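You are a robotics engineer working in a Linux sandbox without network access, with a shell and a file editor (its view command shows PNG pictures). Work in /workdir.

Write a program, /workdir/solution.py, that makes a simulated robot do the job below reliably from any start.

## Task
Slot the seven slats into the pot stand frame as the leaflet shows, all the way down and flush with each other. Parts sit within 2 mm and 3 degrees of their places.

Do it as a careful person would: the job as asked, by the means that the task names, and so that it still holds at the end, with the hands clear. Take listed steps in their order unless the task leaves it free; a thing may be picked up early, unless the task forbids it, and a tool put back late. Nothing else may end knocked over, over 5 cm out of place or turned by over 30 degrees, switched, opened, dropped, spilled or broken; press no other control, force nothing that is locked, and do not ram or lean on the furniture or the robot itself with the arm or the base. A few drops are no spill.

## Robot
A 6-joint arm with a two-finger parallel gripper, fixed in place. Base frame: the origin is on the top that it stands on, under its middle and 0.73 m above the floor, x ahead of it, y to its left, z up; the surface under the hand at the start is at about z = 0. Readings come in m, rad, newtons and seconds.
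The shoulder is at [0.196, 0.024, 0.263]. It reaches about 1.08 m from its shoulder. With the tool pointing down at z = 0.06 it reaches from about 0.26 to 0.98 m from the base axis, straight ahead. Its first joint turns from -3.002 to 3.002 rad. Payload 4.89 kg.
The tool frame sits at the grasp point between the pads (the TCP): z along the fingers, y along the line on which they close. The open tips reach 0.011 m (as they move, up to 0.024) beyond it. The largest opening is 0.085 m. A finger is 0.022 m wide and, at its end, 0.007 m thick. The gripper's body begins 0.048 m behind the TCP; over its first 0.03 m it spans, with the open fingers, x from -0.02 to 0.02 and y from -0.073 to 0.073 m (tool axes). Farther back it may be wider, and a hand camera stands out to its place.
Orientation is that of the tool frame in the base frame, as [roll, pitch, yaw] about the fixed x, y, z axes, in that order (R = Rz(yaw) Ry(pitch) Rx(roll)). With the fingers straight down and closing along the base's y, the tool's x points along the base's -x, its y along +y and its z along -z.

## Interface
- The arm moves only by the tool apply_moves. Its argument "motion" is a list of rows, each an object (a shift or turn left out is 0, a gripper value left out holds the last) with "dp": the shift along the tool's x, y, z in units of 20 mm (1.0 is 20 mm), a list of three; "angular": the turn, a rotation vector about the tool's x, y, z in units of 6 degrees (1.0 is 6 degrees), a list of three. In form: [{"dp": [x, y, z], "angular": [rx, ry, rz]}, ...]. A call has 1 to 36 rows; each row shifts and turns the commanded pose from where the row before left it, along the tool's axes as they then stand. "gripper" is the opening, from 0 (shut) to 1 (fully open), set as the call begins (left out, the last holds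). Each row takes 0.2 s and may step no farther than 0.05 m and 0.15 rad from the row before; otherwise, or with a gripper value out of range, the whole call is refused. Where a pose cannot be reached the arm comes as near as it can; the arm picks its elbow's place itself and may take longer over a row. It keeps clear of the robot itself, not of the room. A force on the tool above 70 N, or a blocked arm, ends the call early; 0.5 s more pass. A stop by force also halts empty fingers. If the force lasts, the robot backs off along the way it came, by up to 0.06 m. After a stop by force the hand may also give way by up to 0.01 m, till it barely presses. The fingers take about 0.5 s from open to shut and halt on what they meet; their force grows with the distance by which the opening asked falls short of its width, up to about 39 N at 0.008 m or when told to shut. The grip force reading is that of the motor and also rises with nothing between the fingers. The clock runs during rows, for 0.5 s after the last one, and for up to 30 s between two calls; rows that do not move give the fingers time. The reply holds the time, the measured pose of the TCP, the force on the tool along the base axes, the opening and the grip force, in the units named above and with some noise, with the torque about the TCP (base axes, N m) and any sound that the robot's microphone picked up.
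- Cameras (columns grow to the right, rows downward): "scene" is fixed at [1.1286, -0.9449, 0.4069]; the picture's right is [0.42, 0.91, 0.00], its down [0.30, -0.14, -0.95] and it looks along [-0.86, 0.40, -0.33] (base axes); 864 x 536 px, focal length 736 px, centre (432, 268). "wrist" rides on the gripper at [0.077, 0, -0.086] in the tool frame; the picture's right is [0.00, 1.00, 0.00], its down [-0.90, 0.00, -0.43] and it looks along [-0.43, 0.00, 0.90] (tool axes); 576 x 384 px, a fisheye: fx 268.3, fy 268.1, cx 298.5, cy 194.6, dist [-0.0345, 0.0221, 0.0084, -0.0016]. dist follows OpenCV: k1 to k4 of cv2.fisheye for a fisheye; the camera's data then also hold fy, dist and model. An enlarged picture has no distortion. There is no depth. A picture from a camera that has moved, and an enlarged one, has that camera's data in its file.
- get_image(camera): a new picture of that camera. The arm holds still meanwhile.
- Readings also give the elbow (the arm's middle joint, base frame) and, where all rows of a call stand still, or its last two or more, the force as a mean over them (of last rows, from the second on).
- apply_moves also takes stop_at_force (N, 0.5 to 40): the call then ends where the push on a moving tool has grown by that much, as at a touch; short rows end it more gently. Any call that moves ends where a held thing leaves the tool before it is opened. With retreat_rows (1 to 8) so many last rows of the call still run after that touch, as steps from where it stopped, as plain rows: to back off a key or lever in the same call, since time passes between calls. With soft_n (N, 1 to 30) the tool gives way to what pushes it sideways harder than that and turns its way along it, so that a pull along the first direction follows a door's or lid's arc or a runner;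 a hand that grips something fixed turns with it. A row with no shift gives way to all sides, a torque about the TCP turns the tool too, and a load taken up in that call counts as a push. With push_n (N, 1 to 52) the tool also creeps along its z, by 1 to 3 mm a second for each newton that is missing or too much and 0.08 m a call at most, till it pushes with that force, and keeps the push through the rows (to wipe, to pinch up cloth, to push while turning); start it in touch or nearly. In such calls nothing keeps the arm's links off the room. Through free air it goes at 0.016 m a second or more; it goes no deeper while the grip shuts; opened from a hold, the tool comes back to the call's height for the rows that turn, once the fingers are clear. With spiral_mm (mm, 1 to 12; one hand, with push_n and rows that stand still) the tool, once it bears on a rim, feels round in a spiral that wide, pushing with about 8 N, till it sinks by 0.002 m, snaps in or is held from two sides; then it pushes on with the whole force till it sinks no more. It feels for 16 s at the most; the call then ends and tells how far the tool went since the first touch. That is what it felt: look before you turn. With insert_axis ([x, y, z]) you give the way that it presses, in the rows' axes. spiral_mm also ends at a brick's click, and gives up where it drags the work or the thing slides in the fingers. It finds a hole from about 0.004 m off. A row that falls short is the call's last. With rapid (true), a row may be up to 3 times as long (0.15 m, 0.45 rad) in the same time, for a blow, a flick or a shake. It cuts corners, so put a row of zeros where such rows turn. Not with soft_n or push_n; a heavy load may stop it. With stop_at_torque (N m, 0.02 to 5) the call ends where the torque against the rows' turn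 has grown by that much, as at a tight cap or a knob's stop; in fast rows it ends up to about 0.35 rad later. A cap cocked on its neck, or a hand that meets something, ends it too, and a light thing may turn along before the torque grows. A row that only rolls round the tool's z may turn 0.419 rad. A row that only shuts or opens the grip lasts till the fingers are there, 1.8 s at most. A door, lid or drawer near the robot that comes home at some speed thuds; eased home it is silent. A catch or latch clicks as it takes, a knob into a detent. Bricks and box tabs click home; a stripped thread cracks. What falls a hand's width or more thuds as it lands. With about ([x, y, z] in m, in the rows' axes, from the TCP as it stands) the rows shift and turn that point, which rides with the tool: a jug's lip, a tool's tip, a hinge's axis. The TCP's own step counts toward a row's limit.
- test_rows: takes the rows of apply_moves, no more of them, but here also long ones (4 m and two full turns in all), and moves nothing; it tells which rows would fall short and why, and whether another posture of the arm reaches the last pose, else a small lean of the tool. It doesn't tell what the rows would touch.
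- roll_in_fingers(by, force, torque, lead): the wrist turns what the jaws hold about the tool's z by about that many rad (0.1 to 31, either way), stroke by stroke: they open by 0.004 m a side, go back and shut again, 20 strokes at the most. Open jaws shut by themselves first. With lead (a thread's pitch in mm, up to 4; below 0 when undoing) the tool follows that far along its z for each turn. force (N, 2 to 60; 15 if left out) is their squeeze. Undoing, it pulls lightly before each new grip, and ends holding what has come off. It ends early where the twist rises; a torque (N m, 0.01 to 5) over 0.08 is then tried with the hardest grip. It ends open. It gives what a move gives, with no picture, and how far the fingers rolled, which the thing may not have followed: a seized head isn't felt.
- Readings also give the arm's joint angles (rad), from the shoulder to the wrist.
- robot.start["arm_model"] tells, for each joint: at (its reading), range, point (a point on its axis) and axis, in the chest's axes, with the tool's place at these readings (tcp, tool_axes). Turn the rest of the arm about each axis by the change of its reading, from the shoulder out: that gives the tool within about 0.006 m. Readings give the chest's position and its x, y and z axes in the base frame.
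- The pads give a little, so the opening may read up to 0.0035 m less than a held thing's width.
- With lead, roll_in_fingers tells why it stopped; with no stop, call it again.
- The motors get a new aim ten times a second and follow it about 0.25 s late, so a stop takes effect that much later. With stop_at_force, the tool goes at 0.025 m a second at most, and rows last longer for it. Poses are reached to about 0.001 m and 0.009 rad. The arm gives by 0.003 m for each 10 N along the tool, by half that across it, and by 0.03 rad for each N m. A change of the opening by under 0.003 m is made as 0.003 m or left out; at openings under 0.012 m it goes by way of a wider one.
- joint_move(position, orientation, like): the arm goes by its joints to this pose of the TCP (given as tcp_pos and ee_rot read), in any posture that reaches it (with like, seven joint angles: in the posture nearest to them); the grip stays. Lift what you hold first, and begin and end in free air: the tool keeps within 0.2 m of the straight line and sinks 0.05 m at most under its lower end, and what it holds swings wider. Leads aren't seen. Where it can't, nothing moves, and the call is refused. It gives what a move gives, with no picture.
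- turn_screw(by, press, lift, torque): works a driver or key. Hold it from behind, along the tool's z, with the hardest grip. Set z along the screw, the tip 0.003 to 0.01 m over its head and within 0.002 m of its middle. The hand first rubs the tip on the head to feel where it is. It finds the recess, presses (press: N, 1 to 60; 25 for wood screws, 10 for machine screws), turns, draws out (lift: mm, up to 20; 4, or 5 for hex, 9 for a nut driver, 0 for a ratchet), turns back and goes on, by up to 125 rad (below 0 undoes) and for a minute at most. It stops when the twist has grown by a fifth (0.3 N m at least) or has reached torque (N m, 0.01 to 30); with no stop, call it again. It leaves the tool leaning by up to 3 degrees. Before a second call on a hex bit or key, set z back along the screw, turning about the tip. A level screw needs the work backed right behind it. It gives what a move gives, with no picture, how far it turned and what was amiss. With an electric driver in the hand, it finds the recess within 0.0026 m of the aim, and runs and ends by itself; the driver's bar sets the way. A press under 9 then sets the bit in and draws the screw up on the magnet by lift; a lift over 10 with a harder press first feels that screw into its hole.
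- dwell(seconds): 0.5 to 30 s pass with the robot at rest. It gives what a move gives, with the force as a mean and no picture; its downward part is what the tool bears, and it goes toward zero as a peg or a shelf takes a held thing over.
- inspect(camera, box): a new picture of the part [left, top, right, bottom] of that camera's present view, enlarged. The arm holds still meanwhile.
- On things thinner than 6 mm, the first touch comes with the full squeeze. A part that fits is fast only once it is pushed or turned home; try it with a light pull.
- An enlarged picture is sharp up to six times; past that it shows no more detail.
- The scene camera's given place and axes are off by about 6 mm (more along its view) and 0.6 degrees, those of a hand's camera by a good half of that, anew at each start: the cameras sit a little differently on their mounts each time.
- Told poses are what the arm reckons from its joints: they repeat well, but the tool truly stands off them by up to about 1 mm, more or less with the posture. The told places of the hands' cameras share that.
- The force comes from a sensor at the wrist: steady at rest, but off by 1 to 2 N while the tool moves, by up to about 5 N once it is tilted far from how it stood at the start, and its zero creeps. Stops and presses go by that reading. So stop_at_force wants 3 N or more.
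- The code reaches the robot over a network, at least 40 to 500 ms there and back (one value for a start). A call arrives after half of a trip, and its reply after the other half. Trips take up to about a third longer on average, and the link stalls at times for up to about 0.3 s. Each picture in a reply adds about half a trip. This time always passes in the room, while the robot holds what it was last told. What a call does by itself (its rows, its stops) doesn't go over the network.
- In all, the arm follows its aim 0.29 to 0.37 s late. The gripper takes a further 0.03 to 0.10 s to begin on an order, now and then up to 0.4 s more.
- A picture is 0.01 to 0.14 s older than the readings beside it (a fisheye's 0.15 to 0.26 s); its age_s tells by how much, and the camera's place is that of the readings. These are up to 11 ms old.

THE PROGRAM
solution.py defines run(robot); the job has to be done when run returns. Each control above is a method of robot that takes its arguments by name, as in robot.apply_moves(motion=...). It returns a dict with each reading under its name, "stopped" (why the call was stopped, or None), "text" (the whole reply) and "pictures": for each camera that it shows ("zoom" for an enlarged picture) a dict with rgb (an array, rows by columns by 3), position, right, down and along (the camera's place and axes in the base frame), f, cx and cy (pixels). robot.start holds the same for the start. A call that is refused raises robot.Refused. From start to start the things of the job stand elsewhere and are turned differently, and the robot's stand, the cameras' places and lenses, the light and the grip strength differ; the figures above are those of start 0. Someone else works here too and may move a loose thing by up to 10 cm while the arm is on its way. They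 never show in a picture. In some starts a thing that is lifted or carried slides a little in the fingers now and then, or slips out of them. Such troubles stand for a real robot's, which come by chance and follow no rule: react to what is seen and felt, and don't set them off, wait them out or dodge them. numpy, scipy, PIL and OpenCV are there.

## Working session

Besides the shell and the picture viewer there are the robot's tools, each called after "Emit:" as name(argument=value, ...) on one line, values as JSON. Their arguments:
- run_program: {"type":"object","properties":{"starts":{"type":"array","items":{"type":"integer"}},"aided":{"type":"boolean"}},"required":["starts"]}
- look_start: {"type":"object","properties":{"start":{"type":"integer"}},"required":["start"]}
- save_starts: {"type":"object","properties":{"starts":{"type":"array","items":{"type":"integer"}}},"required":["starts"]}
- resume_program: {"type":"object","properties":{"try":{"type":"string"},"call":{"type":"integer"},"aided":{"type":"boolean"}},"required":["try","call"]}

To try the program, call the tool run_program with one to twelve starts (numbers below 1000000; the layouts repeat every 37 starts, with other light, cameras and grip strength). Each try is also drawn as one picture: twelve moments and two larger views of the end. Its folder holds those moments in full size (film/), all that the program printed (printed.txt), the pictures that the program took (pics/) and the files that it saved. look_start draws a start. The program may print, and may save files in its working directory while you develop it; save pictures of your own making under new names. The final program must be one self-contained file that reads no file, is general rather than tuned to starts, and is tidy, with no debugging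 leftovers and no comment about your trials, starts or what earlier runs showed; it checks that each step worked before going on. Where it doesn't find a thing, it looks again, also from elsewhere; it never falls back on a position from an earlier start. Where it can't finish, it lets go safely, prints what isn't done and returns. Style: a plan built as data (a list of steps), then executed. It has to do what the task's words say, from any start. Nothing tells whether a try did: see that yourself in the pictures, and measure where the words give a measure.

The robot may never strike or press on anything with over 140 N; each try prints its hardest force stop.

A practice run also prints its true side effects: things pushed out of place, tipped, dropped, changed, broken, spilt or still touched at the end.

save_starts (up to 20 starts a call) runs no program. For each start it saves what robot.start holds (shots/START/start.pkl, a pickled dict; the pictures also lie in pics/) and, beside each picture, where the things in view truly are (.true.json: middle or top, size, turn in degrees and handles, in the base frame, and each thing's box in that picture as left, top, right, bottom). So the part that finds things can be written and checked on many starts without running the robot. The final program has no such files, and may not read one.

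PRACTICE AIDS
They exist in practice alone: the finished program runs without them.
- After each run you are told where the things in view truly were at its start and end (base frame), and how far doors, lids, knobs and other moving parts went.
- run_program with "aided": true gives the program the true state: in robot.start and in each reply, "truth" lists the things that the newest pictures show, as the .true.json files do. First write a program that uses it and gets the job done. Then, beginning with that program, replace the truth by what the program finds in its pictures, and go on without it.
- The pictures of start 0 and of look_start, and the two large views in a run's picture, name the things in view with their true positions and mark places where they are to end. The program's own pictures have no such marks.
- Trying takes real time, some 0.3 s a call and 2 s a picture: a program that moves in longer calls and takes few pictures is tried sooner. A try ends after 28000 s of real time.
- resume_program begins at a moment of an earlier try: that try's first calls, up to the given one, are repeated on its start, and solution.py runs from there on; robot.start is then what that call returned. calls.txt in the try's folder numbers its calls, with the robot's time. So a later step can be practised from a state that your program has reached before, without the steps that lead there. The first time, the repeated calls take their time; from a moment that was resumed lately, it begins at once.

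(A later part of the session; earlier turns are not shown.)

```bash
cd /workdir && cat p1_geometry.py p2_vision.py
```

```text
"""Assemble the lattice pot stand: seven half-lapped slats go into a pocketed frame."""
import contextlib
import itertools
from collections import namedtuple

import cv2
import numpy as np
from scipy.spatial.transform import Rotation

MM = 0.001
DEG = np.pi / 180

# ------------------------------------------------------------------ the parts
# A part's own axes lie at its middle: x along its length, z up as it sits in the stand.

PITCH = 36 * MM
NOTCH = 13 * MM
HEIGHT = 20 * MM
THICK = 12 * MM
POCKET_FLOOR = 8 * MM
FRAME_OUTER = np.array([188, 152]) * MM
FRAME_INNER = np.array([148, 112]) * MM
POCKET_REACH = 8 * MM
LENGTH = {"long": 163 * MM, "short": 127 * MM}
NOTCHES = {"long": PITCH * np.array([-1.5, -0.5, 0.5, 1.5]), "short": PITCH * np.array([-1, 0, 1])}
NOTCH_SIDE = {"long": 1, "short": -1}
SIGNS = np.array(list(itertools.product((-1, 1), repeat=3)))


def block(low, high, chamfer=0.0, bevel=0.0):
    """Corners of a box, chamfered in its x-z profile and bevelled along its y faces."""
    low, high = np.array(low, float), np.array(high, float)
    cuts = {(chamfer, bevel, 0), (0, bevel, chamfer), (chamfer, 0, bevel), (bevel, 0, chamfer)}
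    return np.vstack([(low + high) / 2 + SIGNS * ((high - low) / 2 - cut) for cut in sorted(cuts)])


def spans_between(notches, half_length):
    """The stretches of a bar that its notches leave standing."""
    marks = [-half_length, *np.add.outer(notches, [-NOTCH / 2, NOTCH / 2]).ravel(), half_length]
    return list(zip(marks[::2], marks[1::2]))


def slat_solids(size):
    """A slat as convex pieces: its teeth and the back that joins them."""
    half, y, z = LENGTH[size] / 2, THICK / 2, HEIGHT / 2
    teeth = [block((a, -y, -z), (b, y, z), 1.2 * MM, 0.45 * MM)
             for a, b in spans_between(NOTCHES[size], half)]
    low, high = sorted((0, -NOTCH_SIDE[size] * z))
    return teeth + [block((5 * MM - half, -y, low), (half - 5 * MM, y, high), 0, 0.45 * MM)]


def frame_solids():
    """The frame as its four walls."""
    (ox, oy), (ix, iy), z = FRAME_OUTER / 2, FRAME_INNER / 2, HEIGHT / 2
    walls = [((ix, -oy, -z), (ox, oy, z)), ((-ox, -oy, -z), (-ix, oy, z)),
             ((-ox, iy, -z), (ox, oy, z)), ((-ox, -oy, -z), (ox, -iy, z))]
    return [block(low, high, 0.6 * MM, 0.6 * MM) for low, high in walls]


SOLIDS = {"long": slat_solids("long"), "short": slat_solids("short"), "frame": frame_solids()}


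# ------------------------------------------------------------------ poses (4 x 4)

def make_pose(position=(0, 0, 0), rotation=(0, 0, 0)):
    """A pose from a position and a rotation, given as a matrix or a rotation vector."""
    rotation = np.asarray(rotation, float)
    pose = np.eye(4)
    pose[:3, :3] = rotation if rotation.ndim == 2 else Rotation.from_rotvec(rotation).as_matrix()
    pose[:3, 3] = position
    return pose


def level_pose(x, y, z, yaw):
    return make_pose((x, y, z), (0, 0, yaw))


HALF_TURN = level_pose(0, 0, 0, np.pi)
FLIP = make_pose(rotation=(np.pi, 0, 0))


def inverse(pose):
    return np.linalg.inv(pose)


def carry(pose, points):
    return np.asarray(points) @ pose[:3, :3].T + pose[:3, 3]


def raised(pose, by):
    return make_pose((0, 0, by)) @ pose


def at_height(pose, z):
    return raised(pose, z - pose[2, 3])


def moved_to(pose, position):
    return make_pose(position, pose[:3, :3])


def yaw_of(pose):
    return np.arctan2(pose[1, 0], pose[0, 0])


def wrap(angle, period=2 * np.pi):
    return (angle + period / 2) % period - period / 2


def turn_of(pose):
    return Rotation.from_matrix(pose[:3, :3]).as_rotvec()


def nudged(pose, change):
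    """The pose shifted and turned along its own axes."""
    return pose @ make_pose(change[:3], change[3:6])


def close(a, b, shift, turn):
    """Whether two poses differ by less than that shift and turn."""
    change = inverse(a) @ b
    return np.linalg.norm(change[:3, 3]) < shift and np.linalg.norm(turn_of(change)) < turn


def distance(a, b):
    """Level distance between two poses."""
    return float(np.linalg.norm(a[:2, 3] - b[:2, 3]))


def placed_solids(shape, pose):
    return [carry(pose, solid) for solid in SOLIDS[shape]]


def same_way(part, other):
    """The part's pose, turned end for end if need be, to point as the other pose does."""
    return part if part[:3, 0] @ other[:3, 0] > 0 else part @ HALF_TURN


def four_ways(slat):
    """The slat's pose rolled onto each of its four faces."""
    return [slat @ make_pose(rotation=(quarters * np.pi / 2, 0, 0)) for quarters in range(4)]


def as_it_lies(slat):
    """The slat's pose with z through whichever face is uppermost."""
    return max(four_ways(slat), key=lambda pose: pose[2, 2])


def on_its_side(slat):
    return abs(slat[2, 1]) > abs(slat[2, 2])


def cross_section(slat):
    """The slat's width and height as it lies."""
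    return (HEIGHT, THICK) if on_its_side(slat) else (THICK, HEIGHT)


def on_table(slat):
    """The level pose on the table that is under the given one and points the same way."""
    return level_pose(*slat[:2, 3], cross_section(slat)[1] / 2, yaw_of(slat))


def stands_upright(slat):
    """Whether the slat stands on the table as it is to sit in the frame."""
    return close(slat, on_table(slat), 4 * MM, 8 * DEG)


# ------------------------------------------------------------------ seeing

def ramp(value, start, end):
    return np.clip((value - start) / (end - start), 0, 1)


def colour_layers(rgb):
    """How much each pixel looks like the mat, the frame, a red or a pale slat.

    Hues are taken relative to the mat's, which cancels the camera's colour cast. Sheen
    draws all three woods toward white, so the bounds between them fan out from there.
    """
    r, g, b = cv2.split(cv2.GaussianBlur(rgb, (0, 0), 0.8) + 4)
    warm, blue = np.log(r / g), np.log(b / g)
    greenish = (warm < 0) & (blue < 0.03) & (warm + blue < -0.1) & (g > 50)
    mat_warm, mat_blue, mat_level = -0.13, -0.13, 140.0
    if greenish.mean() > 0.02:
        mat_warm, mat_blue = np.median(warm[greenish]), np.median(blue[greenish])
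        mat_level = np.median(g[greenish])
    warm, blue, level = warm - mat_warm, blue - mat_blue, g / mat_level
    shade = 0.06 * ramp(level, 1.1, 0.5)
    mat = ramp(warm - shade, 0.10, 0.045) * ramp(warm + blue, 0.19, 0.10) * ramp(warm, -0.35, -0.25)
    pale = (ramp(warm - shade, 0.045, 0.10) * ramp(blue + 1.2 * warm, 0.25, 0.17)
            * ramp(blue, -0.9, -0.7) * ramp(blue, 0.10, 0.04) * ramp(level, 0.15, 0.25))
    red = (ramp(warm - np.minimum(0.43 - 1.55 * blue, 0.68), -0.06, 0.06) * ramp(warm, 0.17, 0.24)
           * ramp(r / mat_level, 0.2, 0.4) * (1 - pale))
    brown = (1 - mat) * (1 - pale * ramp(level, 0.45, 0.6)) * ramp(warm, 0.9, 0.7) * ramp(level, 1.1, 0.8)
    return {name: layer.astype(np.float32) for name, layer in
            dict(mat=mat, brown=brown, red=red, pale=pale).items()}


def camera_pose(picture):
    axes = np.column_stack([picture["right"], picture["down"], picture["along"]])
    return make_pose(picture["position"], Rotation.from_matrix(axes).as_matrix())


class View:
    """One picture with its camera. Blockers are convex bodies that hide a part of it."""

    def __init__(self, picture, pose, blockers=()):
        self.pose = pose
        self.focal = np.array([picture["f"], picture.get("fy", picture["f"])])
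        self.centre = np.array([picture["cx"], picture["cy"]]) - 0.5
        self.fisheye = picture.get("dist")
        self.rgb = np.asarray(picture["rgb"], np.float32)
        self.layers = colour_layers(self.rgb)
        self.clear = 1 - self.cover(blockers)
        if self.fisheye is not None:
            rows, columns = np.indices(self.clear.shape)
            self.clear *= np.hypot(columns - self.centre[0], rows - self.centre[1]) < self.focal[0]

    def project(self, points, pose=None):
        """Pixels of base-frame points; those behind the camera land outside the picture."""
        local = carry(inverse(self.pose if pose is None else pose), points)
        flat = local[..., :2] / np.maximum(local[..., 2:], 1e-4)
        if self.fisheye is not None:
            radius = np.maximum(np.linalg.norm(flat, axis=-1, keepdims=True), 1e-9)
            angle = np.arctan(radius)
            flat = flat / radius * angle * np.polyval([*self.fisheye[::-1], 1], angle ** 2)
        return np.clip(flat * self.focal + self.centre, -5000, 5000)

    def contains(self, pixels, margin=0):
        size = np.array(self.rgb.shape[1::-1]) - 1
        return np.all((pixels >= margin) & (pixels <= size - margin), axis=-1)

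    def layer_at(self, name, points):
        return sample(self.layers[name], self.project(points))

    def cover(self, bodies):
        """Mask of the pixels that the convex bodies (base-frame corners) cover."""
        mask = np.zeros(self.rgb.shape[:2], np.float32)
        for body in bodies:
            hull = cv2.convexHull(np.round(self.project(body) * 16).astype(np.int32))
            cv2.fillConvexPoly(mask, hull, 1, shift=4)
        return mask


def sample(image, pixels):
    """Bilinear values at the pixels; zero outside the picture."""
    pixels = np.asarray(pixels, np.float32)
    grid = pixels if pixels.ndim == 3 else pixels[None]
    values = cv2.remap(image, grid, None, cv2.INTER_LINEAR)
    return values if pixels.ndim == 3 else values[0]


Edges = namedtuple("Edges", "view points normals pixels")


def above_mirroring_faces(points, eye):
    """A wall seen nearly edge-on mirrors the mat, so the frame seems to end at its upper edge."""
    on_wall = np.abs(points[:, :2]) > FRAME_OUTER / 2 - 0.1 * MM
    edge_on = np.abs(eye[:2] - points[:, :2]) < np.tan(4 * DEG) * eye[2]
    mirrored = np.any(on_wall & edge_on, axis=1) & (points[:, 2] < 0)
    return np.where(mirrored[:, None], points * [1, 1, -1], points)


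def outline(view, shape, pose, hidden, spacing=4.0):
    """Points of the part's silhouette, in its own axes, with their outward picture normals."""
    points, normals = [np.zeros((0, 3))], [np.zeros((0, 2))]
    for solid in SOLIDS[shape]:
        pixels = view.project(carry(pose, solid))
        hull = cv2.convexHull(pixels.astype(np.float32), returnPoints=False).ravel()
        for a, b in zip(hull, np.roll(hull, -1)):
            step = pixels[b] - pixels[a]
            length = np.linalg.norm(step)
            count = min(int((length - 2) / spacing), 120)
            if count > 0:
                share = (np.arange(count)[:, None] + 1) / (count + 1)
                points.append(solid[a] + share * (solid[b] - solid[a]))
                normals.append(np.tile([step[1] / length, -step[0] / length], (count, 1)))
    points, normals = np.vstack(points), np.vstack(normals)
    if not len(points):
        return points, normals
    pixels = view.project(carry(pose, points))
    beyond = view.clear * (1 - view.cover(placed_solids(shape, pose) + list(hidden)))
    keep = (view.contains(pixels, 5) & (sample(beyond, pixels + 3 * normals) > 0.7)
            & (sample(view.clear, pixels - 2 * normals) > 0.7))
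    if shape == "frame":
        keep &= np.any(np.abs(points[:, :2]) > FRAME_OUTER / 2 - MM, axis=1)
        points = above_mirroring_faces(points, (inverse(pose) @ view.pose)[:3, 3])
    return points[keep], normals[keep]


def find_edges(view, shape, colour, pose, reach, hidden=()):
    """Search across the silhouette, up to reach (m) each way, for where the part ends."""
    points, normals = outline(view, shape, pose, hidden)
    if not len(points):
        return Edges(view, points, normals, normals)
    depth = np.linalg.norm(pose[:3, 3] - view.pose[:3, 3])
    span = int(max(3, reach * view.focal[0] / depth)) + 4
    offsets = np.arange(-span, span + 0.1, 0.5)
    starts = view.project(carry(pose, points))
    lines = starts[:, None] + offsets[None, :, None] * normals[:, None]
    side = normals[:, None, ::-1] * [1, -1]

    def profile(image):
        return sum(sample(image, lines + k * side) for k in (-1, 0, 1)) / 3

    own = 1 - profile(view.layers["mat"])
    if shape != "frame":
        own = (own + profile(view.layers[colour])) / 2
    drop = np.zeros_like(own)
    drop[:, 6:-6] = (own[:, :-12] + own[:, 3:-9] - own[:, 9:-3] - own[:, 12:]) / 2
    rough = np.argmax(drop * (1 - 0.3 * np.abs(offsets) / span), axis=1)
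    rows = np.arange(len(points))
    colours = profile(view.rgb)
    hue = colours - 0.75 * colours.mean(axis=2, keepdims=True)
    slope = np.zeros_like(own)
    slope[:, 1:-1] = np.sum((hue[:, 2:] - hue[:, :-2]) ** 2, axis=2)
    slope *= np.abs(np.arange(len(offsets)) - rough[:, None]) <= 5
    weight = np.maximum(slope - 0.3 * slope.max(axis=1, keepdims=True), 0) + 1e-9
    found = (weight * offsets).sum(axis=1) / weight.sum(axis=1)
    pixels = starts + found[:, None] * normals
    keep = (drop[rows, rough] > 0.25) & view.contains(pixels, 5)
    return Edges(view, points[keep], normals[keep], pixels[keep])


def edge_errors(edges, pose, camera=None):
    """Pixels by which the model's silhouette lies outside the edges found."""
    pixels = edges.view.project(carry(pose, edges.points), camera)
    return np.sum((pixels - edges.pixels) * edges.normals, axis=1)


def robust_solve(errors, freedom, start, scale):
    """Least squares that discounts errors beyond scale, with priors of width freedom about zero."""
    freedom = np.asarray(freedom, float)
    values = np.array(start, float)
    free = np.flatnonzero(freedom > 0)
    for _ in range(3):
        error = errors(values)
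        slopes = np.column_stack([(errors(values + 1e-5 * np.eye(len(values))[k]) - error) / 1e-5
                                  for k in free])
        step = np.zeros(len(free))
        for _ in range(6):
            weight = 1 / (1 + ((error + slopes @ step) / scale) ** 2) / (2 * scale) ** 2
            normal = slopes.T @ (slopes * weight[:, None]) + np.diag(freedom[free] ** -2)
            step = -np.linalg.solve(normal, slopes.T @ (weight * error)
                                    + values[free] / freedom[free] ** 2)
        values[free] += step
    return values


class Fit(namedtuple("Fit", "pose support sides edges")):
    """A part's pose, with the share of its visible silhouette that agrees with the pictures:
    in all (support) and at its back end, its front end and its two flanks (sides)."""

    @property
    def sound(self):
        return self.sound_in_front and self.sides[0] > 0.3

    @property
    def sound_in_front(self):
        return self.support > 0.55 and min(self.sides[1:]) > 0.3


# How freely a fit may shift a part along, across and up, and turn it about these directions.
ON_TABLE = (20 * MM, 20 * MM, MM, 0, 0, 10 * DEG)
ANYHOW = (20 * MM, 20 * MM, 20 * MM, 3 * DEG, 10 * DEG, 10 * DEG)
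IN_HAND = (6 * MM, 0.6 * MM, 1.5 * MM, 0.3 * DEG, 3 * DEG, 0.4 * DEG)
SWELL = 0.3


def side_counts(shape, points):
    """How many of a part's points lie on each of its four sides."""
    end = np.vstack(SOLIDS[shape])[:, 0].max() - 1.3 * MM
    x, y = points[:, :2].T
    return np.bincount(np.where(np.abs(x) > end, x > 0, 2 + (y > 0)), minlength=4)


def fit_part(views, shape, colour, guess, freedom=ON_TABLE, reach=6 * MM, hidden=()):
    """Move the part's model from the guess until its silhouette lies on the pictures' edges.

    Blur may swell the silhouette by a fraction of a pixel, which is solved for as well.
    """
    if on_its_side(guess):
        freedom = np.take(freedom, [0, 2, 1, 3, 5, 4])
    change = np.zeros(7)
    for share, scale in ((1, 3.0), (0.7, 1.5), (0.35, 0.8), (0, 0.5), (0, 0.4)):
        edges = [find_edges(view, shape, colour, nudged(guess, change), reach * share, hidden)
                 for view in views]
        if sum(len(e.points) for e in edges) < 12:
            return Fit(guess, 0.0, np.zeros(4), edges)
        change = robust_solve(
            lambda c: np.concatenate([edge_errors(e, nudged(guess, c)) for e in edges]) + c[6],
            [*freedom, SWELL], change, scale)
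    pose = nudged(guess, change)
    points = np.vstack([e.points for e in edges])
    errors = np.abs(np.concatenate([edge_errors(e, pose) for e in edges]) + change[6])
    visible = sum(side_counts(shape, outline(view, shape, pose, hidden)[0]) for view in views)
    shares = np.where(visible > 2, side_counts(shape, points[errors < 2.6]) / np.maximum(visible, 1), 1)
    return Fit(pose, np.sum(errors < 1.3) / max(visible.sum(), 1), shares, edges)


def fit_loose_slat(views, size, colour, place, freedom, hidden):
    """The best fit of a slat at the place, on whichever face it may lie.

    The first view is the one that shows the notches, so it has a vote of its own.
    """
    guesses = [raised(way, (cross_section(way)[1] - HEIGHT) / 2) for way in four_ways(place)]
    fits = [fit_part(views, size, colour, guess, freedom, 9 * MM, hidden) for guess in guesses]
    return max(fits, key=lambda fit: fit.support + fit_part(
        views[:1], size, colour, fit.pose, reach=2 * MM, hidden=hidden).support)


def fit_mount(views, frame):
    """The hand camera's error on its mount, and the frame's pose, from several views of it."""
    told = [view.pose for view in views]
    values = np.zeros(13)
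    freedom = [5 * MM] * 3 + [0.6 * DEG] * 3 + [*ON_TABLE, SWELL]
    for reach, scale in ((10 * MM, 4.0), (5 * MM, 1.5), (2 * MM, 0.6), (0, 0.4)):
        edges = [find_edges(view, "frame", "brown", nudged(frame, values[6:]), reach)
                 for view in views]
        values = robust_solve(
            lambda v: np.concatenate([edge_errors(e, nudged(frame, v[6:]), nudged(camera, v))
                                      for e, camera in zip(edges, told)]) + v[12], freedom, values, scale)
        for view, camera in zip(views, told):
            view.pose = nudged(camera, values)
    return nudged(np.eye(4), values), nudged(frame, values[6:])


class TopMap:
    """The table around a point as seen from above, carved from one or more views.

    Beside the colours it has a layer for where the views show the known bodies.
    """

    def __init__(self, views, centre, half_width, cell, heights=(2 * MM, 11 * MM), known=()):
        ticks = np.arange(-half_width, half_width, cell)
        x, y = np.meshgrid(centre[0] + ticks, centre[1] + ticks)
        self.origin, self.cell = np.array([x[0, 0], y[0, 0]]), cell
        self.layers = {name: np.zeros(x.shape, np.float32) for name in [*views[0].layers, "known"]}
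        self.seen = np.zeros(x.shape, np.float32)
        for view in views:
            pixels = [view.project(np.dstack([x, y, np.full_like(x, z)])) for z in heights]
            seen = np.min([sample(view.clear, p) for p in pixels], axis=0)
            self.seen += seen
            for name, layer in dict(view.layers, known=cv2.dilate(view.cover(known), None)).items():
                merge = np.max if name in ("mat", "known") else np.min
                self.layers[name] += seen * merge([sample(layer, p) for p in pixels], axis=0)
        for layer in self.layers.values():
            layer /= np.maximum(self.seen, 1)

    def cells(self, points):
        return (np.asarray(points)[..., :2] - self.origin) / self.cell

    def values(self, image, pose, points):
        """The image's values at points given in the level axes of the pose."""
        return sample(image, self.cells(points @ pose[:2, :2].T + pose[:2, 3]))

    def distances(self, mask):
        """How far each cell of the mask lies from its border."""
        return cv2.distanceTransform(np.pad(mask, 1).astype(np.uint8), cv2.DIST_L2, 5)[1:-1, 1:-1] * self.cell

    def search(self, template, count, apart):
        """The best (score, pose) matches of a template, a list of (image, points).

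        The score is the product of each image's mean at its points.
        """
        radius = int(max(np.linalg.norm(points, axis=1).max() for _, points in template) / self.cell) + 2
        best = np.zeros(self.seen.shape, np.float32)
        best_yaw = np.zeros_like(best)
        for yaw in np.arange(0, np.pi, 4 * DEG):
            score = np.ones_like(best)
            for image, points in template:
                kernel = np.zeros((2 * radius + 1,) * 2, np.float32)
                turned = points @ level_pose(0, 0, 0, yaw)[:2, :2].T
                columns, rows = np.round(turned / self.cell).astype(int).T + radius
                np.add.at(kernel, (rows, columns), 1 / len(points))
                score *= cv2.filter2D(image, -1, kernel, borderType=cv2.BORDER_CONSTANT)
            best_yaw[score > best] = yaw
            best = np.maximum(best, score)
        places = []
        for _ in range(count):
            row, column = np.unravel_index(np.argmax(best), best.shape)
            x, y = self.origin + self.cell * np.array([column, row])
            places.append((float(best[row, column]), level_pose(x, y, HEIGHT / 2, best_yaw[row, column])))
            cv2.circle(best, (int(column), int(row)), int(apart / self.cell), 0, -1)
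        return places


def patch(x_range, y_range, step=2):
    """Points that fill a rectangle and its mirror images about both axes; ranges in mm."""
    x, y = np.meshgrid(*[np.arange(low, high + 0.1, step) for low, high in (x_range, y_range)])
    points = np.column_stack([x.ravel(), y.ravel()]) * MM
    return np.vstack([points * signs for signs in itertools.product((-1, 1), repeat=2)])


def frame_places(top, count=3):
    """Where a dark ring of the frame's size stands on the mat."""
    (ox, oy), (ix, iy) = FRAME_OUTER / 2 / MM, FRAME_INNER / 2 / MM
    walls = np.vstack([patch((0, ox - 4), (iy + 8, oy - 4)), patch((ix + 8, ox - 4), (0, iy + 8))])
    around = np.vstack([patch((0, ox), (oy + 6, oy + 14)), patch((ox + 6, ox + 14), (0, oy))])
    hole = patch((0, ix - 6), (0, iy - 6), 4)
    brown, mat = top.layers["brown"], top.layers["mat"]
    return top.search([(brown, walls), (mat, around), (1 - brown, hole)], count, 0.2)


def slat_places(top, size, colour):
    """Where a bar of the slat's colour and length lies, other than a known one, with other colours around it."""
    half = LENGTH[size] / 2 / MM
    own = top.layers[colour] * (1 - 0.45 * top.layers["known"])
    other = np.maximum(1 - own, top.layers["known"]) * np.where(top.seen > 0.5, 1, 0.6).astype(np.float32)
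    template = [(own, patch((0, half - 4), (0, 2))),
                (np.maximum(top.layers["mat"], 0.7 * other), patch((0, half), (17, 19)))]
    for image, points in ((own, patch((half - 18, half - 4), (0, 2))), (other, patch((half + 5, half + 17), (0, 2)))):
        template += [(image, points[points[:, 0] * side > 0]) for side in (-1, 1)]
    return top.search(template, 6, 18 * MM)


def open_ground(top, frame):
    """Where the map shows the mat, the frame or only narrow things, so that nothing tall stands there."""
    ground = (top.layers["mat"] > 0.6).astype(np.uint8)
    footprint = top.cells(np.vstack(placed_solids("frame", frame)))
    cv2.fillConvexPoly(ground, cv2.convexHull(np.round(footprint).astype(np.int32)), 1)
    kernel = cv2.getStructuringElement(cv2.MORPH_ELLIPSE, (int(44 * MM / top.cell) | 1,) * 2)
    return cv2.morphologyEx(ground, cv2.MORPH_CLOSE, kernel).astype(np.float32)


def bare_mat(top):
    """The largest stretch of mat in the map on which nothing lies."""
    _, labels, stats, _ = cv2.connectedComponentsWithStats((top.layers["mat"] > 0.6).astype(np.uint8))
    return labels == 1 + np.argmax(np.append(stats[1:, cv2.CC_STAT_AREA], 0))
```

```bash
cd /workdir && cat p3_hand.py
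```

```text
# ------------------------------------------------------------------ the arm and hand

class Trouble(Exception):
    """A step did not work out."""


FULL_OPENING = 85 * MM
CAMERA_IN_TOOL = (77 * MM, 0, -86 * MM)
WIDE_BOX = [125, 10, 471, 366]


def tip_reach(opening):
    """How far the finger tips stand beyond the TCP."""
    return float(np.interp(opening, np.array([17, 29, 42, 85]) * MM, np.array([24.3, 23.6, 22.2, 11]) * MM))


def finger_drop(pose, opening):
    """How far the fingers' lowest corner lies under the TCP."""
    return np.abs(pose[2, :3]) @ [11 * MM, opening / 2 + 7 * MM, tip_reach(opening)]


def gripper_bodies(opening):
    """The gripper's fingers, links and palm as convex bodies in the tool's axes."""
    tip, inner = tip_reach(opening), opening / 2
    finger = block((-12 * MM, inner, tip - 40 * MM), (12 * MM, inner + 15 * MM, tip + MM))
    links = np.vstack([block((-20 * MM, inner + MM, tip - 44 * MM), (20 * MM, inner + 24 * MM, tip - 32 * MM)),
                       block((-20 * MM, 9 * MM, -62 * MM), (20 * MM, 72 * MM, -44 * MM))])
    palm = block((-30 * MM, -45 * MM, -80 * MM), (22 * MM, 45 * MM, -57 * MM))
    return [finger, links, finger * [1, -1, 1], links * [1, -1, 1], palm]


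def tool_pose(position, yaw, lean=(0, 0, 0)):
    """The tool pointing down with its x along yaw, then leaned about its own level axes."""
    return level_pose(*position, yaw) @ FLIP @ make_pose(rotation=lean)


def lean_of(pose):
    """The turn, in the tool's axes, that has taken it away from pointing straight down."""
    down = -pose[2, :3]
    axis = np.cross(down, [0, 0, 1])
    size = np.linalg.norm(axis)
    return axis / max(size, 1e-9) * np.arctan2(size, down[2])


def heading_of(pose):
    """The tool's yaw with its lean taken out."""
    return yaw_of(pose @ make_pose(rotation=-lean_of(pose)))


def backed_off(pose, by):
    return pose @ make_pose((0, 0, -by))


def rows_through(poses):
    """The rows of a call that lead from the first pose through the others."""
    changes = [inverse(a) @ b for a, b in zip(poses, poses[1:])]
    return [{"dp": (change[:3, 3] / (20 * MM)).tolist(), "angular": (turn_of(change) / (6 * DEG)).tolist()}
            for change in changes]


class Hand:
    """Moves the tool along straight lines, works the fingers and takes pictures."""

    def __init__(self, robot):
        self.robot = robot
        self.reading = robot.start
        self.aim = self.pose
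        self.squeezing = False
        seen = inverse(self.pose) @ camera_pose(robot.start["pictures"]["wrist"])
        self.mount = moved_to(seen, CAMERA_IN_TOOL)
        model = robot.start["arm_model"]
        points, axes = np.array(model["point"]), np.array(model["axis"])
        across = np.eye(3) - np.outer(axes[1], axes[1])
        self.hub = points[0] + robot.start["chest position"]
        self.arm_length = sum(np.linalg.norm(across @ (points[b] - points[a])) for a, b in ((1, 3), (3, 4)))
        self.side_offset = abs((points[5] - points[0]) @ axes[1])
        self.wrist_offset = np.linalg.norm(across @ (points[6] - points[4]) - (
            (points[6] - points[4]) @ axes[6]) * axes[6])
        self.hand_length = (np.array(model["tcp"]) - points[5]) @ axes[6]

    @property
    def pose(self):
        turn = Rotation.from_euler("xyz", self.reading["ee_rot"]).as_matrix()
        return make_pose(self.reading["tcp_pos"], turn)

    @property
    def opening(self):
        return self.reading["width"]

    @property
    def holding(self):
        return self.squeezing and self.opening > THICK / 2

    def polar(self, position):
        """Level distance and bearing of the position from the first joint."""
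        x, y = position[:2] - self.hub[:2]
        return np.array([np.hypot(x, y), np.arctan2(y, x)])

    def point_at(self, radius, bearing, height):
        return np.append(self.hub[:2] + radius * np.array([np.cos(bearing), np.sin(bearing)]), height)

    def outward(self, position):
        """Level direction from the first joint to the position."""
        bearing = self.polar(position)[1]
        return np.array([np.cos(bearing), np.sin(bearing), 0])

    def facing(self, position, twist=0.0, lean=(0, 0, 0)):
        """The tool at the position, twisted from the middle of the wrist's range."""
        return tool_pose(position, self.polar(np.asarray(position))[1] + np.pi + twist, lean)

    def twist(self, pose):
        """The tool's yaw from the middle of the wrist's range, where the camera faces the base."""
        return wrap(heading_of(pose) - self.polar(pose[:3, 3])[1] - np.pi)

    def slack(self, pose):
        """How far the arm is from being fully stretched at this tool pose."""
        wrist = pose[:3, 3] - self.hand_length * pose[:3, 2] - self.hub
        out = np.sqrt(max(wrist[0] ** 2 + wrist[1] ** 2 - self.side_offset ** 2, 0))
        lean = np.arctan2(pose[:3, 2] @ self.outward(pose[:3, 3]), -pose[2, 2])
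        return self.arm_length - np.hypot(out - self.wrist_offset * np.cos(lean),
                                          wrist[2] - self.wrist_offset * np.sin(lean))

    def reaching(self, point, axis, back=0.0):
        """The most upright tool pose in reach, back from the point, whose jaws lie along axis."""
        out = self.outward(point)
        axis = -axis if axis @ out > 0 else axis
        for lean in np.arange(0, 41) * DEG:
            z = out * np.sin(lean) - np.array([0, 0, np.cos(lean)])
            y = np.cross(z, axis)
            y /= np.linalg.norm(y)
            pose = make_pose(point - back * z, np.column_stack([np.cross(y, z), y, z]))
            if self.slack(pose) > 3 * MM:
                return pose
        raise Trouble("a slat lies out of reach")

    def path(self, start, goal, step):
        """Poses along a straight line, turning the way round that the wrist allows."""
        leans, twists = [lean_of(p) for p in (start, goal)], [self.twist(p) for p in (start, goal)]
        swing = abs(wrap(self.polar(goal[:3, 3])[1] - self.polar(start[:3, 3])[1]))
        turn = abs(twists[1] - twists[0]) + np.linalg.norm(leans[1] - leans[0]) + 1.5 * swing
        count = int(np.ceil(max(np.linalg.norm(goal[:3, 3] - start[:3, 3]) / step, turn / 0.13, 1)))
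        ends = ((start[:3, 3], goal[:3, 3]), twists, leans)
        return [self.facing(*[a + share * (b - a) for a, b in ends]) for share in np.arange(1, count + 1) / count]

    def can_move(self, *goals):
        reply = self.robot.test_rows(motion=rows_through([self.aim, *goals]))
        return "every row is in reach" in reply["text"]

    def move(self, *goals, step=30 * MM, opening=None, settle=0, touch=None):
        """Go through the goals; with touch, only until that force is felt. True if it got there."""
        poses = [self.aim]
        for goal in goals:
            poses += self.path(poses[-1], goal, step)
        poses += [poses[-1]] * settle
        options = {"stop_at_force": touch} if touch else {}
        if opening is not None:
            options["gripper"] = opening / FULL_OPENING
        for first in range(0, len(poses) - 1, 36):
            leg = poses[first:first + 37]
            self.send(rows_through(leg), **options)
            if self.reading["stopped"] or not close(leg[-1], self.pose, 8 * MM, 2.5 * DEG):
                nearest = min(leg, key=lambda pose: np.linalg.norm(pose[:3, 3] - self.pose[:3, 3]))
                on_course = close(nearest, self.pose, step + 8 * MM, DEG)
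                self.aim = moved_to(nearest, self.pose[:3, 3]) if on_course else self.pose
                return False
            self.aim = leg[-1]
        return True

    def send(self, rows, **options):
        """One call to the arm, after which what the fingers held must still be there."""
        held = self.holding and "gripper" not in options
        self.reading = self.robot.apply_moves(motion=rows, **options)
        if "gripper" in options:
            self.squeezing = options["gripper"] == 0
        if held and not self.holding:
            self.aim = self.pose
            raise Trouble("the slat slipped out of the fingers")

    def go(self, *goals, **options):
        """A move through free air, which has to arrive."""
        if not self.move(*goals, **options):
            raise Trouble("the arm was held up on its way")

    def toward(self, goal, **options):
        """Move by what the measured pose lacks of the goal."""
        return self.move(self.aim @ inverse(self.pose) @ goal, **options)

    def slide(self, shifts, force):
        """Make the level shifts (base frame) while pushing straight down with that force."""
        axes = self.aim[:3, :3]
        rows = [{"dp": (shift @ axes / (20 * MM)).tolist()} for shift in shifts]
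        self.send(rows, push_n=force, insert_axis=(-axes[2]).tolist())
        self.aim = moved_to(self.aim, self.pose[:3, 3])

    def work_down(self, force, radius):
        """Push down while circling a little, as one eases a part in."""
        ring = np.array([(0, 0), (1, 0), (0, 1), (-1, 0), (0, -1), (1, 0), (0, 0)]) * radius
        steps = np.diff(ring, axis=0) @ level_pose(0, 0, 0, yaw_of(self.aim))[:3, :2].T
        self.slide([shift for step in steps for shift in (step, 0 * step)], force)

    def set_opening(self, opening):
        self.move(opening=opening, settle=1)

    def look(self, box=None):
        """A view from the hand camera: all of it, or the box enlarged."""
        if box is None:
            picture = self.robot.get_image(camera="wrist")["pictures"]["wrist"]
        else:
            picture = self.robot.inspect(camera="wrist", box=box)["pictures"]["zoom"]
        bodies = [carry(self.pose, body) for body in gripper_bodies(self.opening)]
        return View(picture, self.pose @ self.mount, bodies)

    def look_from_room(self):
        picture = self.robot.get_image(camera="scene")["pictures"]["scene"]
        return View(picture, camera_pose(picture))
```

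```bash
cd /workdir && sed -n 1,320p p4_job.py
```

```text
# ------------------------------------------------------------------ the job

Seat = namedtuple("Seat", "size colour offset")

# Heights of the TCP: over the leaflet, for an overview, and for moving about with an empty hand.
HIGH, SURVEY, LOW = 0.34, 0.24, 0.11
# Heights of a held slat's middle: on its way, and over its seat.
CARRIED, HOVER = 50 * MM, 44 * MM
# Heights of what a fallen slat may have come to rest on.
FLOORS = (0, 14 * MM, 28 * MM)
# How far to a slat's side the two close views of it are taken; the first shows its notches.
ASIDE = (55 * MM, -15 * MM)
# How far down a slat the fingers reach, how far above home it meets its pockets or
# notches, and how far short of the fingers' lowest place it may be let go.
BITE = {"long": 12 * MM, "short": 7.5 * MM}
ENTRY = {"long": 12 * MM, "short": 20 * MM}
SPARE = {"long": 5 * MM, "short": 2.5 * MM}
TIP = tip_reach(THICK)


def seat_pose(frame, seat):
    if seat.size == "long":
        return frame @ level_pose(0, seat.offset, POCKET_FLOOR, 0)
    return frame @ level_pose(seat.offset, 0, POCKET_FLOOR, np.pi / 2)


def sits_in(slat, home):
    """Whether the slat is in the pockets of that seat, if not yet all the way down."""
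    return abs((inverse(home) @ slat)[1, 3]) < 3 * MM and close(same_way(slat, home), home, 8 * MM, 6 * DEG)


def ranked(places, near, pull):
    """The poses of (score, pose) pairs, best first, at a cost of pull for each metre from near."""
    return [place for _, place in sorted(places, key=lambda entry: pull * distance(entry[1], near) - entry[0])]


def teeth(size):
    """Where along a slat the middles of its teeth are."""
    return [np.mean(span) for span in spans_between(NOTCHES[size], LENGTH[size] / 2)]


def finger_room(free, slat, point):
    """The free share of the table under the worse placed finger, when they take the slat at that point."""
    half = cross_section(slat)[0] / 2 / MM
    under = patch((0, 12), (half + 6, half + 16))
    return min(free(under[under[:, 1] * side > 0] + point) for side in (-1, 1))


def end_grip(size):
    """The tool's pose in a lying slat's axes when it holds the end, leaning out beyond it."""
    tips = (LENGTH[size] / 2 - 18.3 * MM, 0, 4 * MM)
    return backed_off(tool_pose(tips, np.pi, (0, np.pi / 4, 0)), TIP)


def upended(slat, size, tilt, yaw):
    """The lying slat turned by yaw and tilted, with its lower end just off the table."""
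    height = LENGTH[size] / 2 * np.sin(tilt) + HEIGHT / 2 * np.cos(tilt) + 8 * MM
    return at_height(slat, height) @ level_pose(0, 0, 0, yaw) @ make_pose(rotation=(0, -tilt, 0))


def raising(slat, size, yaw):
    """Tool poses that raise a lying slat by its end until it hangs plumb, turned by yaw."""
    return [upended(slat, size, share * np.pi / 2, share * yaw) @ end_grip(size) for share in np.linspace(0, 1, 7)]


class Job:
    def __init__(self, robot):
        self.hand = Hand(robot)
        self.frame = None
        self.filled = []        # seats that are done
        self.overview = []      # the latest wide views of the table
        self.visited = []       # places in these views that have been dealt with
        self.closeups = []      # the latest close views of a slat
        self.clearing = None    # the free place where a fallen slat was laid
        self.grip = None        # the held slat's pose, as it lay, in the tool's axes
        self.origin = None      # where the held slat lay
        self.last_at = None     # where the present slat last left the hand

    # ---- getting about

    def over_frame(self, height, twist, shift=(0, 0)):
        return self.hand.facing([*(self.frame[:2, 3] + shift), height], twist)

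    def rise(self, height=LOW):
        if self.hand.aim[2, 3] < height:
            self.hand.move(at_height(self.hand.aim, height), step=15 * MM)

    def climb(self):
        """Get above everything on the table, stepping aside where the arm cannot rise straight."""
        hand = self.hand
        radius, bearing = hand.polar(hand.aim[:3, 3])
        for aside in np.array([0, 2, -2, 4, -4, 6, -6]) * DEG:
            goal = moved_to(hand.aim, hand.point_at(radius, bearing + aside, HIGH))
            if hand.can_move(goal):
                hand.go(goal, step=15 * MM)
                return
        raise Trouble("the arm cannot rise")

    def travel(self, goal, **options):
        """Go to the goal. Long ways and wide turns lead over the frame, where there is room."""
        hand = self.hand
        middle = [*self.frame[:2, 3], max(hand.aim[2, 3], goal[2, 3])]
        way = [] if close(hand.aim, goal, 0.12, 30 * DEG) else [moved_to(hand.aim, middle), moved_to(goal, middle)]
        hand.go(*way, goal, **options)

    # ---- finding the frame

    def spot_frame(self, position, height):
        """Swing round to look down at the position; True if the frame stands about there."""
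        hand = self.hand
        start = [*hand.polar(hand.aim[:3, 3]), hand.twist(hand.aim)]
        radius, bearing = hand.polar(position)
        arc = [hand.facing(hand.point_at(r, b, height), twist)
               for r, b, twist in np.linspace(start, [np.clip(radius, 0.45, 0.82), bearing, 0], 6)[1:]]
        if not hand.can_move(*arc):
            return False
        hand.go(*arc, settle=3)
        view = hand.look()
        score, guess = frame_places(TopMap([view], hand.aim[:2, 3], 0.45, 3 * MM, (3 * MM, 17 * MM)), 1)[0]
        fit = fit_part([view], "frame", "brown", guess, (20 * MM, 20 * MM, 5 * MM, 0, 0, 10 * DEG), 8 * MM)
        if score < 0.3 or not fit.sound:
            return False
        self.settle_frame(fit.pose)
        return True

    def settle_frame(self, pose):
        self.frame = at_height(pose if self.frame is None else same_way(pose, self.frame), HEIGHT / 2)

    def find_frame(self):
        """Look where the frame was last, then where the room camera shows one, then from on high."""
        hand = self.hand
        if self.frame is not None:
            self.rise(SURVEY)
            if self.spot_frame(self.frame[:3, 3], SURVEY):
                return
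        self.climb()
        room = TopMap([hand.look_from_room()], hand.hub, 1.1, 5 * MM, (3 * MM, 17 * MM))
        places = [place for score, place in frame_places(room) if score > 0.25] + [hand.aim]
        if not any(self.spot_frame(place[:3, 3], HIGH) for place in places):
            raise Trouble("the frame was not found")

    def calibrate(self):
        """Learn how the hand camera sits on its mount from views of the frame from all sides."""
        hand = self.hand
        views = []
        for height, twist, shift, box in (
                (SURVEY, 0, (0, 0), None), (SURVEY, 115, (0, 0), None), (0.12, 115, (0, 0), WIDE_BOX),
                (0.14, 0, (0.04, 0), WIDE_BOX), (0.14, 0, (-0.04, 0), WIDE_BOX),
                (0.12, -115, (0, 0), WIDE_BOX), (SURVEY, -115, (0, 0), None)):
            hand.go(self.over_frame(height, twist * DEG, shift), settle=3)
            views.append(hand.look(box))
        error, frame = fit_mount(views, self.frame)
        fits = [fit_part([view], "frame", "brown", frame, reach=2 * MM) for view in views]
        if not all(fit.sound and close(fit.pose, frame, 2 * MM, DEG) for fit in fits):
            raise Trouble("the views of the frame disagree")
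        hand.mount, self.frame = hand.mount @ error, frame
        self.overview, self.visited = [view for view in views if view.fisheye is not None], []

    # ---- finding slats

    def survey(self, height=SURVEY):
        self.rise(height)
        views = []
        for twist in (-115, 0, 115):
            self.hand.go(self.over_frame(height, twist * DEG), settle=3)
            views.append(self.hand.look())
        self.overview, self.visited = views, []

    def table_map(self):
        return TopMap(self.overview, self.frame[:2, 3], 0.46, 2 * MM)

    def seated_solids(self, colours=("red", "pale")):
        return [solid for seat in self.filled if seat.colour in colours
                for solid in placed_solids(seat.size, seat_pose(self.frame, seat))]

    def loose_places(self, seat, views, centre, half_width, floors):
        """(score, pose) of what looks like such a slat in the views: not seated, and clear of tall things."""
        table = self.table_map()
        ground, about = open_ground(table, self.frame), patch((0, 60), (0, 30), 6)
        places = []
        for floor in floors:
            top = TopMap(views, centre[:2, 3], half_width, 2 * MM, (floor + 2 * MM, floor + 11 * MM),
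                         self.seated_solids([seat.colour]))
            places += [(score, raised(place, floor)) for score, place in slat_places(top, seat.size, seat.colour)
                       if score > 0.3 and table.values(ground, place, about).mean() > 0.9]
        return places

    def places_on_table(self, seat, floors):
        """Likely places of such a slat in the overview; first those near where it fell, or near the arm."""
        near, pull = (make_pose(self.hand.hub), 0.25) if self.last_at is None else (self.last_at, 4)
        return ranked(self.loose_places(seat, self.overview, self.frame, 0.46, floors), near, pull)

    def places_near(self, seat, guess, floors):
        return ranked(self.loose_places(seat, self.closeups, guess, 0.2, floors), guess, 10)

    def look_along(self, place, offset):
        """A close view of the place, from that far toward the frame's side of it."""
        side = place[:3, 1] * (offset if place[:2, 1] @ (self.frame - place)[:2, 3] > 0 else -offset)
        self.rise()
        self.travel(self.hand.reaching(at_height(place, LOW)[:3, 3] + side, place[:3, 0]),
                    opening=FULL_OPENING, settle=3)
        return self.hand.look(WIDE_BOX)

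    def look_closely(self, seat, guess, fallen=False):
        """The pose of such a slat at or near the guess, or None. Unless upright it takes two views."""
        hidden = self.seated_solids([seat.colour])
        self.closeups = [self.look_along(guess, ASIDE[0])]
        for place in [] if fallen else self.places_near(seat, guess, FLOORS[:1])[:1]:
            fit = fit_loose_slat(self.closeups, seat.size, seat.colour, place, ON_TABLE, hidden)
            if fit.sound and fit.support > 0.75 and stands_upright(fit.pose):
                return on_table(fit.pose)
        self.closeups.append(self.look_along(guess, ASIDE[1]))
        for found in self.places_near(seat, guess, FLOORS)[:1]:
            if not close(on_table(same_way(found, guess)), on_table(guess), 15 * MM, 10 * DEG):
                self.closeups = [self.look_along(found, offset) for offset in ASIDE]
            fits = [fit_loose_slat(self.closeups, seat.size, seat.colour, place, ANYHOW, hidden)
                    for place in self.places_near(seat, found, FLOORS)[:3] if distance(place, found) < 30 * MM]
            for fit in sorted(fits, key=lambda fit: -fit.support):
                if fit.support > 0.45:
                    return on_table(fit.pose) if stands_upright(fit.pose) else fit.pose
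        return None

    def find_slat(self, seat):
        """Look where the slat last was, then where the overview shows one, then in a new overview."""
        fallen = self.last_at is not None
        slat = self.look_closely(seat, self.last_at, fallen) if fallen else None
        if slat is not None:
            self.visited.append(slat)
            return slat
        for anew in (False, True):
            if anew:
                self.survey(HIGH)
            for guess in self.places_on_table(seat, FLOORS if anew or fallen else FLOORS[:1])[:6]:
                if all(distance(guess, other) > 15 * MM for other in self.visited):
                    slat = self.look_closely(seat, guess, fallen)
                    self.visited.append(guess if slat is None else slat)
                    if slat is not None:
                        return slat
        raise Trouble("no such slat was found")

    # ---- taking and setting down

    def grasp_for(self, seat, slat, along):
        """The tool pose and opening that take the slat from above, that far from its middle."""
        width, height = cross_section(slat)
        bite = 8 * MM if on_its_side(slat) else BITE[seat.size]
        point = carry(as_it_lies(slat), [along, 0, height / 2 - bite])
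        grasp = self.hand.reaching(point, slat[:3, 0], TIP)
        opening = width + 9 * MM + 10 * MM * np.sin(np.linalg.norm(lean_of(grasp)))
        point[2] = max(point[2], 1.5 * MM + np.abs(grasp[2, :2]) @ [11 * MM, opening / 2 + 7 * MM])
        return self.hand.reaching(point, slat[:3, 0], TIP), opening

    def free_share(self, seat, slat):
        """A function that tells which share of some points, in the slat's level axes, has nothing else on it."""
        corner = np.array([LENGTH[seat.size], THICK, HEIGHT]) / 2
        top = TopMap(self.closeups, slat[:2, 3], 0.2, 2 * MM, known=[carry(slat, block(-corner, corner))])
        free = np.minimum(top.layers["mat"] + top.layers["known"], 1)
        return lambda points: top.values(free, on_table(slat), points).mean()

    def grasp_points(self, seat, slat):
        """Where along the slat to take it: first where there is room, and near its middle."""
        points = teeth(seat.size)
        if seat.size == "short" and not on_its_side(slat):
            points.append(0.0)
        if slat[2, 3] > POCKET_FLOOR + HEIGHT:
            return sorted(points, key=abs)
        free = self.free_share(seat, slat)
        return sorted(points, key=lambda along: (finger_room(free, slat, [along, 0]) < 0.75, abs(along)))

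    def close_on(self, slat):
        """Shut the fingers on the slat, which lines itself up between them."""
        hand = self.hand
        hand.set_opening(0)
        if not (hand.holding and hand.opening < HEIGHT + 5 * MM):
            hand.set_opening(hand.opening + 10 * MM)
            raise Trouble("the fingers missed the slat")
        self.origin = same_way(as_it_lies(slat), hand.pose)
        held = inverse(hand.pose) @ self.origin
        self.grip = make_pose(held[:3, 3] * [1, 0, 1], (0, -np.arctan2(held[2, 0], held[0, 0]), 0)) @ FLIP

    def pick(self, seat, slat, along):
        """Take the slat at that point and lift it. False if the fingers find no room there."""
        hand = self.hand
        grasp, opening = self.grasp_for(seat, slat, along)
        hand.go(backed_off(grasp, 25 * MM), opening=opening, settle=3, touch=8)
        facing = same_way(slat, grasp)
        along, slat = along * np.sign(facing[:3, 0] @ slat[:3, 0]), facing
        fit = fit_part([hand.look(WIDE_BOX)], seat.size, seat.colour, slat, reach=3 * MM,
                       hidden=self.seated_solids([seat.colour]))
        seen = fit.sound_in_front if stands_upright(slat) else fit.support > 0.35
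        if not (seen and close(fit.pose, slat, 4 * MM, 3 * DEG)):
            raise Trouble("the slat is no longer where it was")
        slat = at_height(fit.pose, slat[2, 3])
        grasp, _ = self.grasp_for(seat, slat, along)
        hand.toward(grasp, step=4 * MM, touch=5)
        if not close(hand.pose, grasp, 3 * MM, 2 * DEG):
            self.rise(grasp[2, 3] + 45 * MM)
            return False
        self.close_on(slat)
        lowest = np.vstack(placed_solids(seat.size, slat))[:, 2].min()
        self.rise(hand.aim[2, 3] + max(CARRIED - HEIGHT / 2 - lowest, 15 * MM))
        return True

    def holding_at(self, slat):
        """The tool pose that has the held slat in that pose, either way round."""
        return min((pose @ inverse(self.grip) for pose in (slat, slat @ HALF_TURN)),
                   key=lambda pose: abs(self.hand.twist(pose)))

    def bring(self, place):
        """Carry the held slat, level and at an easy pace, to above the place."""
        height = max(CARRIED, place[2, 3] + 20 * MM)
        self.travel(self.holding_at(level_pose(*place[:2, 3], height, yaw_of(place))), step=15 * MM)

    def lower(self):
        """Lower the held slat until something bears it."""
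        hand = self.hand
        if hand.move(at_height(hand.aim, finger_drop(hand.aim, hand.opening) - 5 * MM), step=2 * MM, touch=4):
            raise Trouble("nothing bears the slat")

    def slat_left(self):
```

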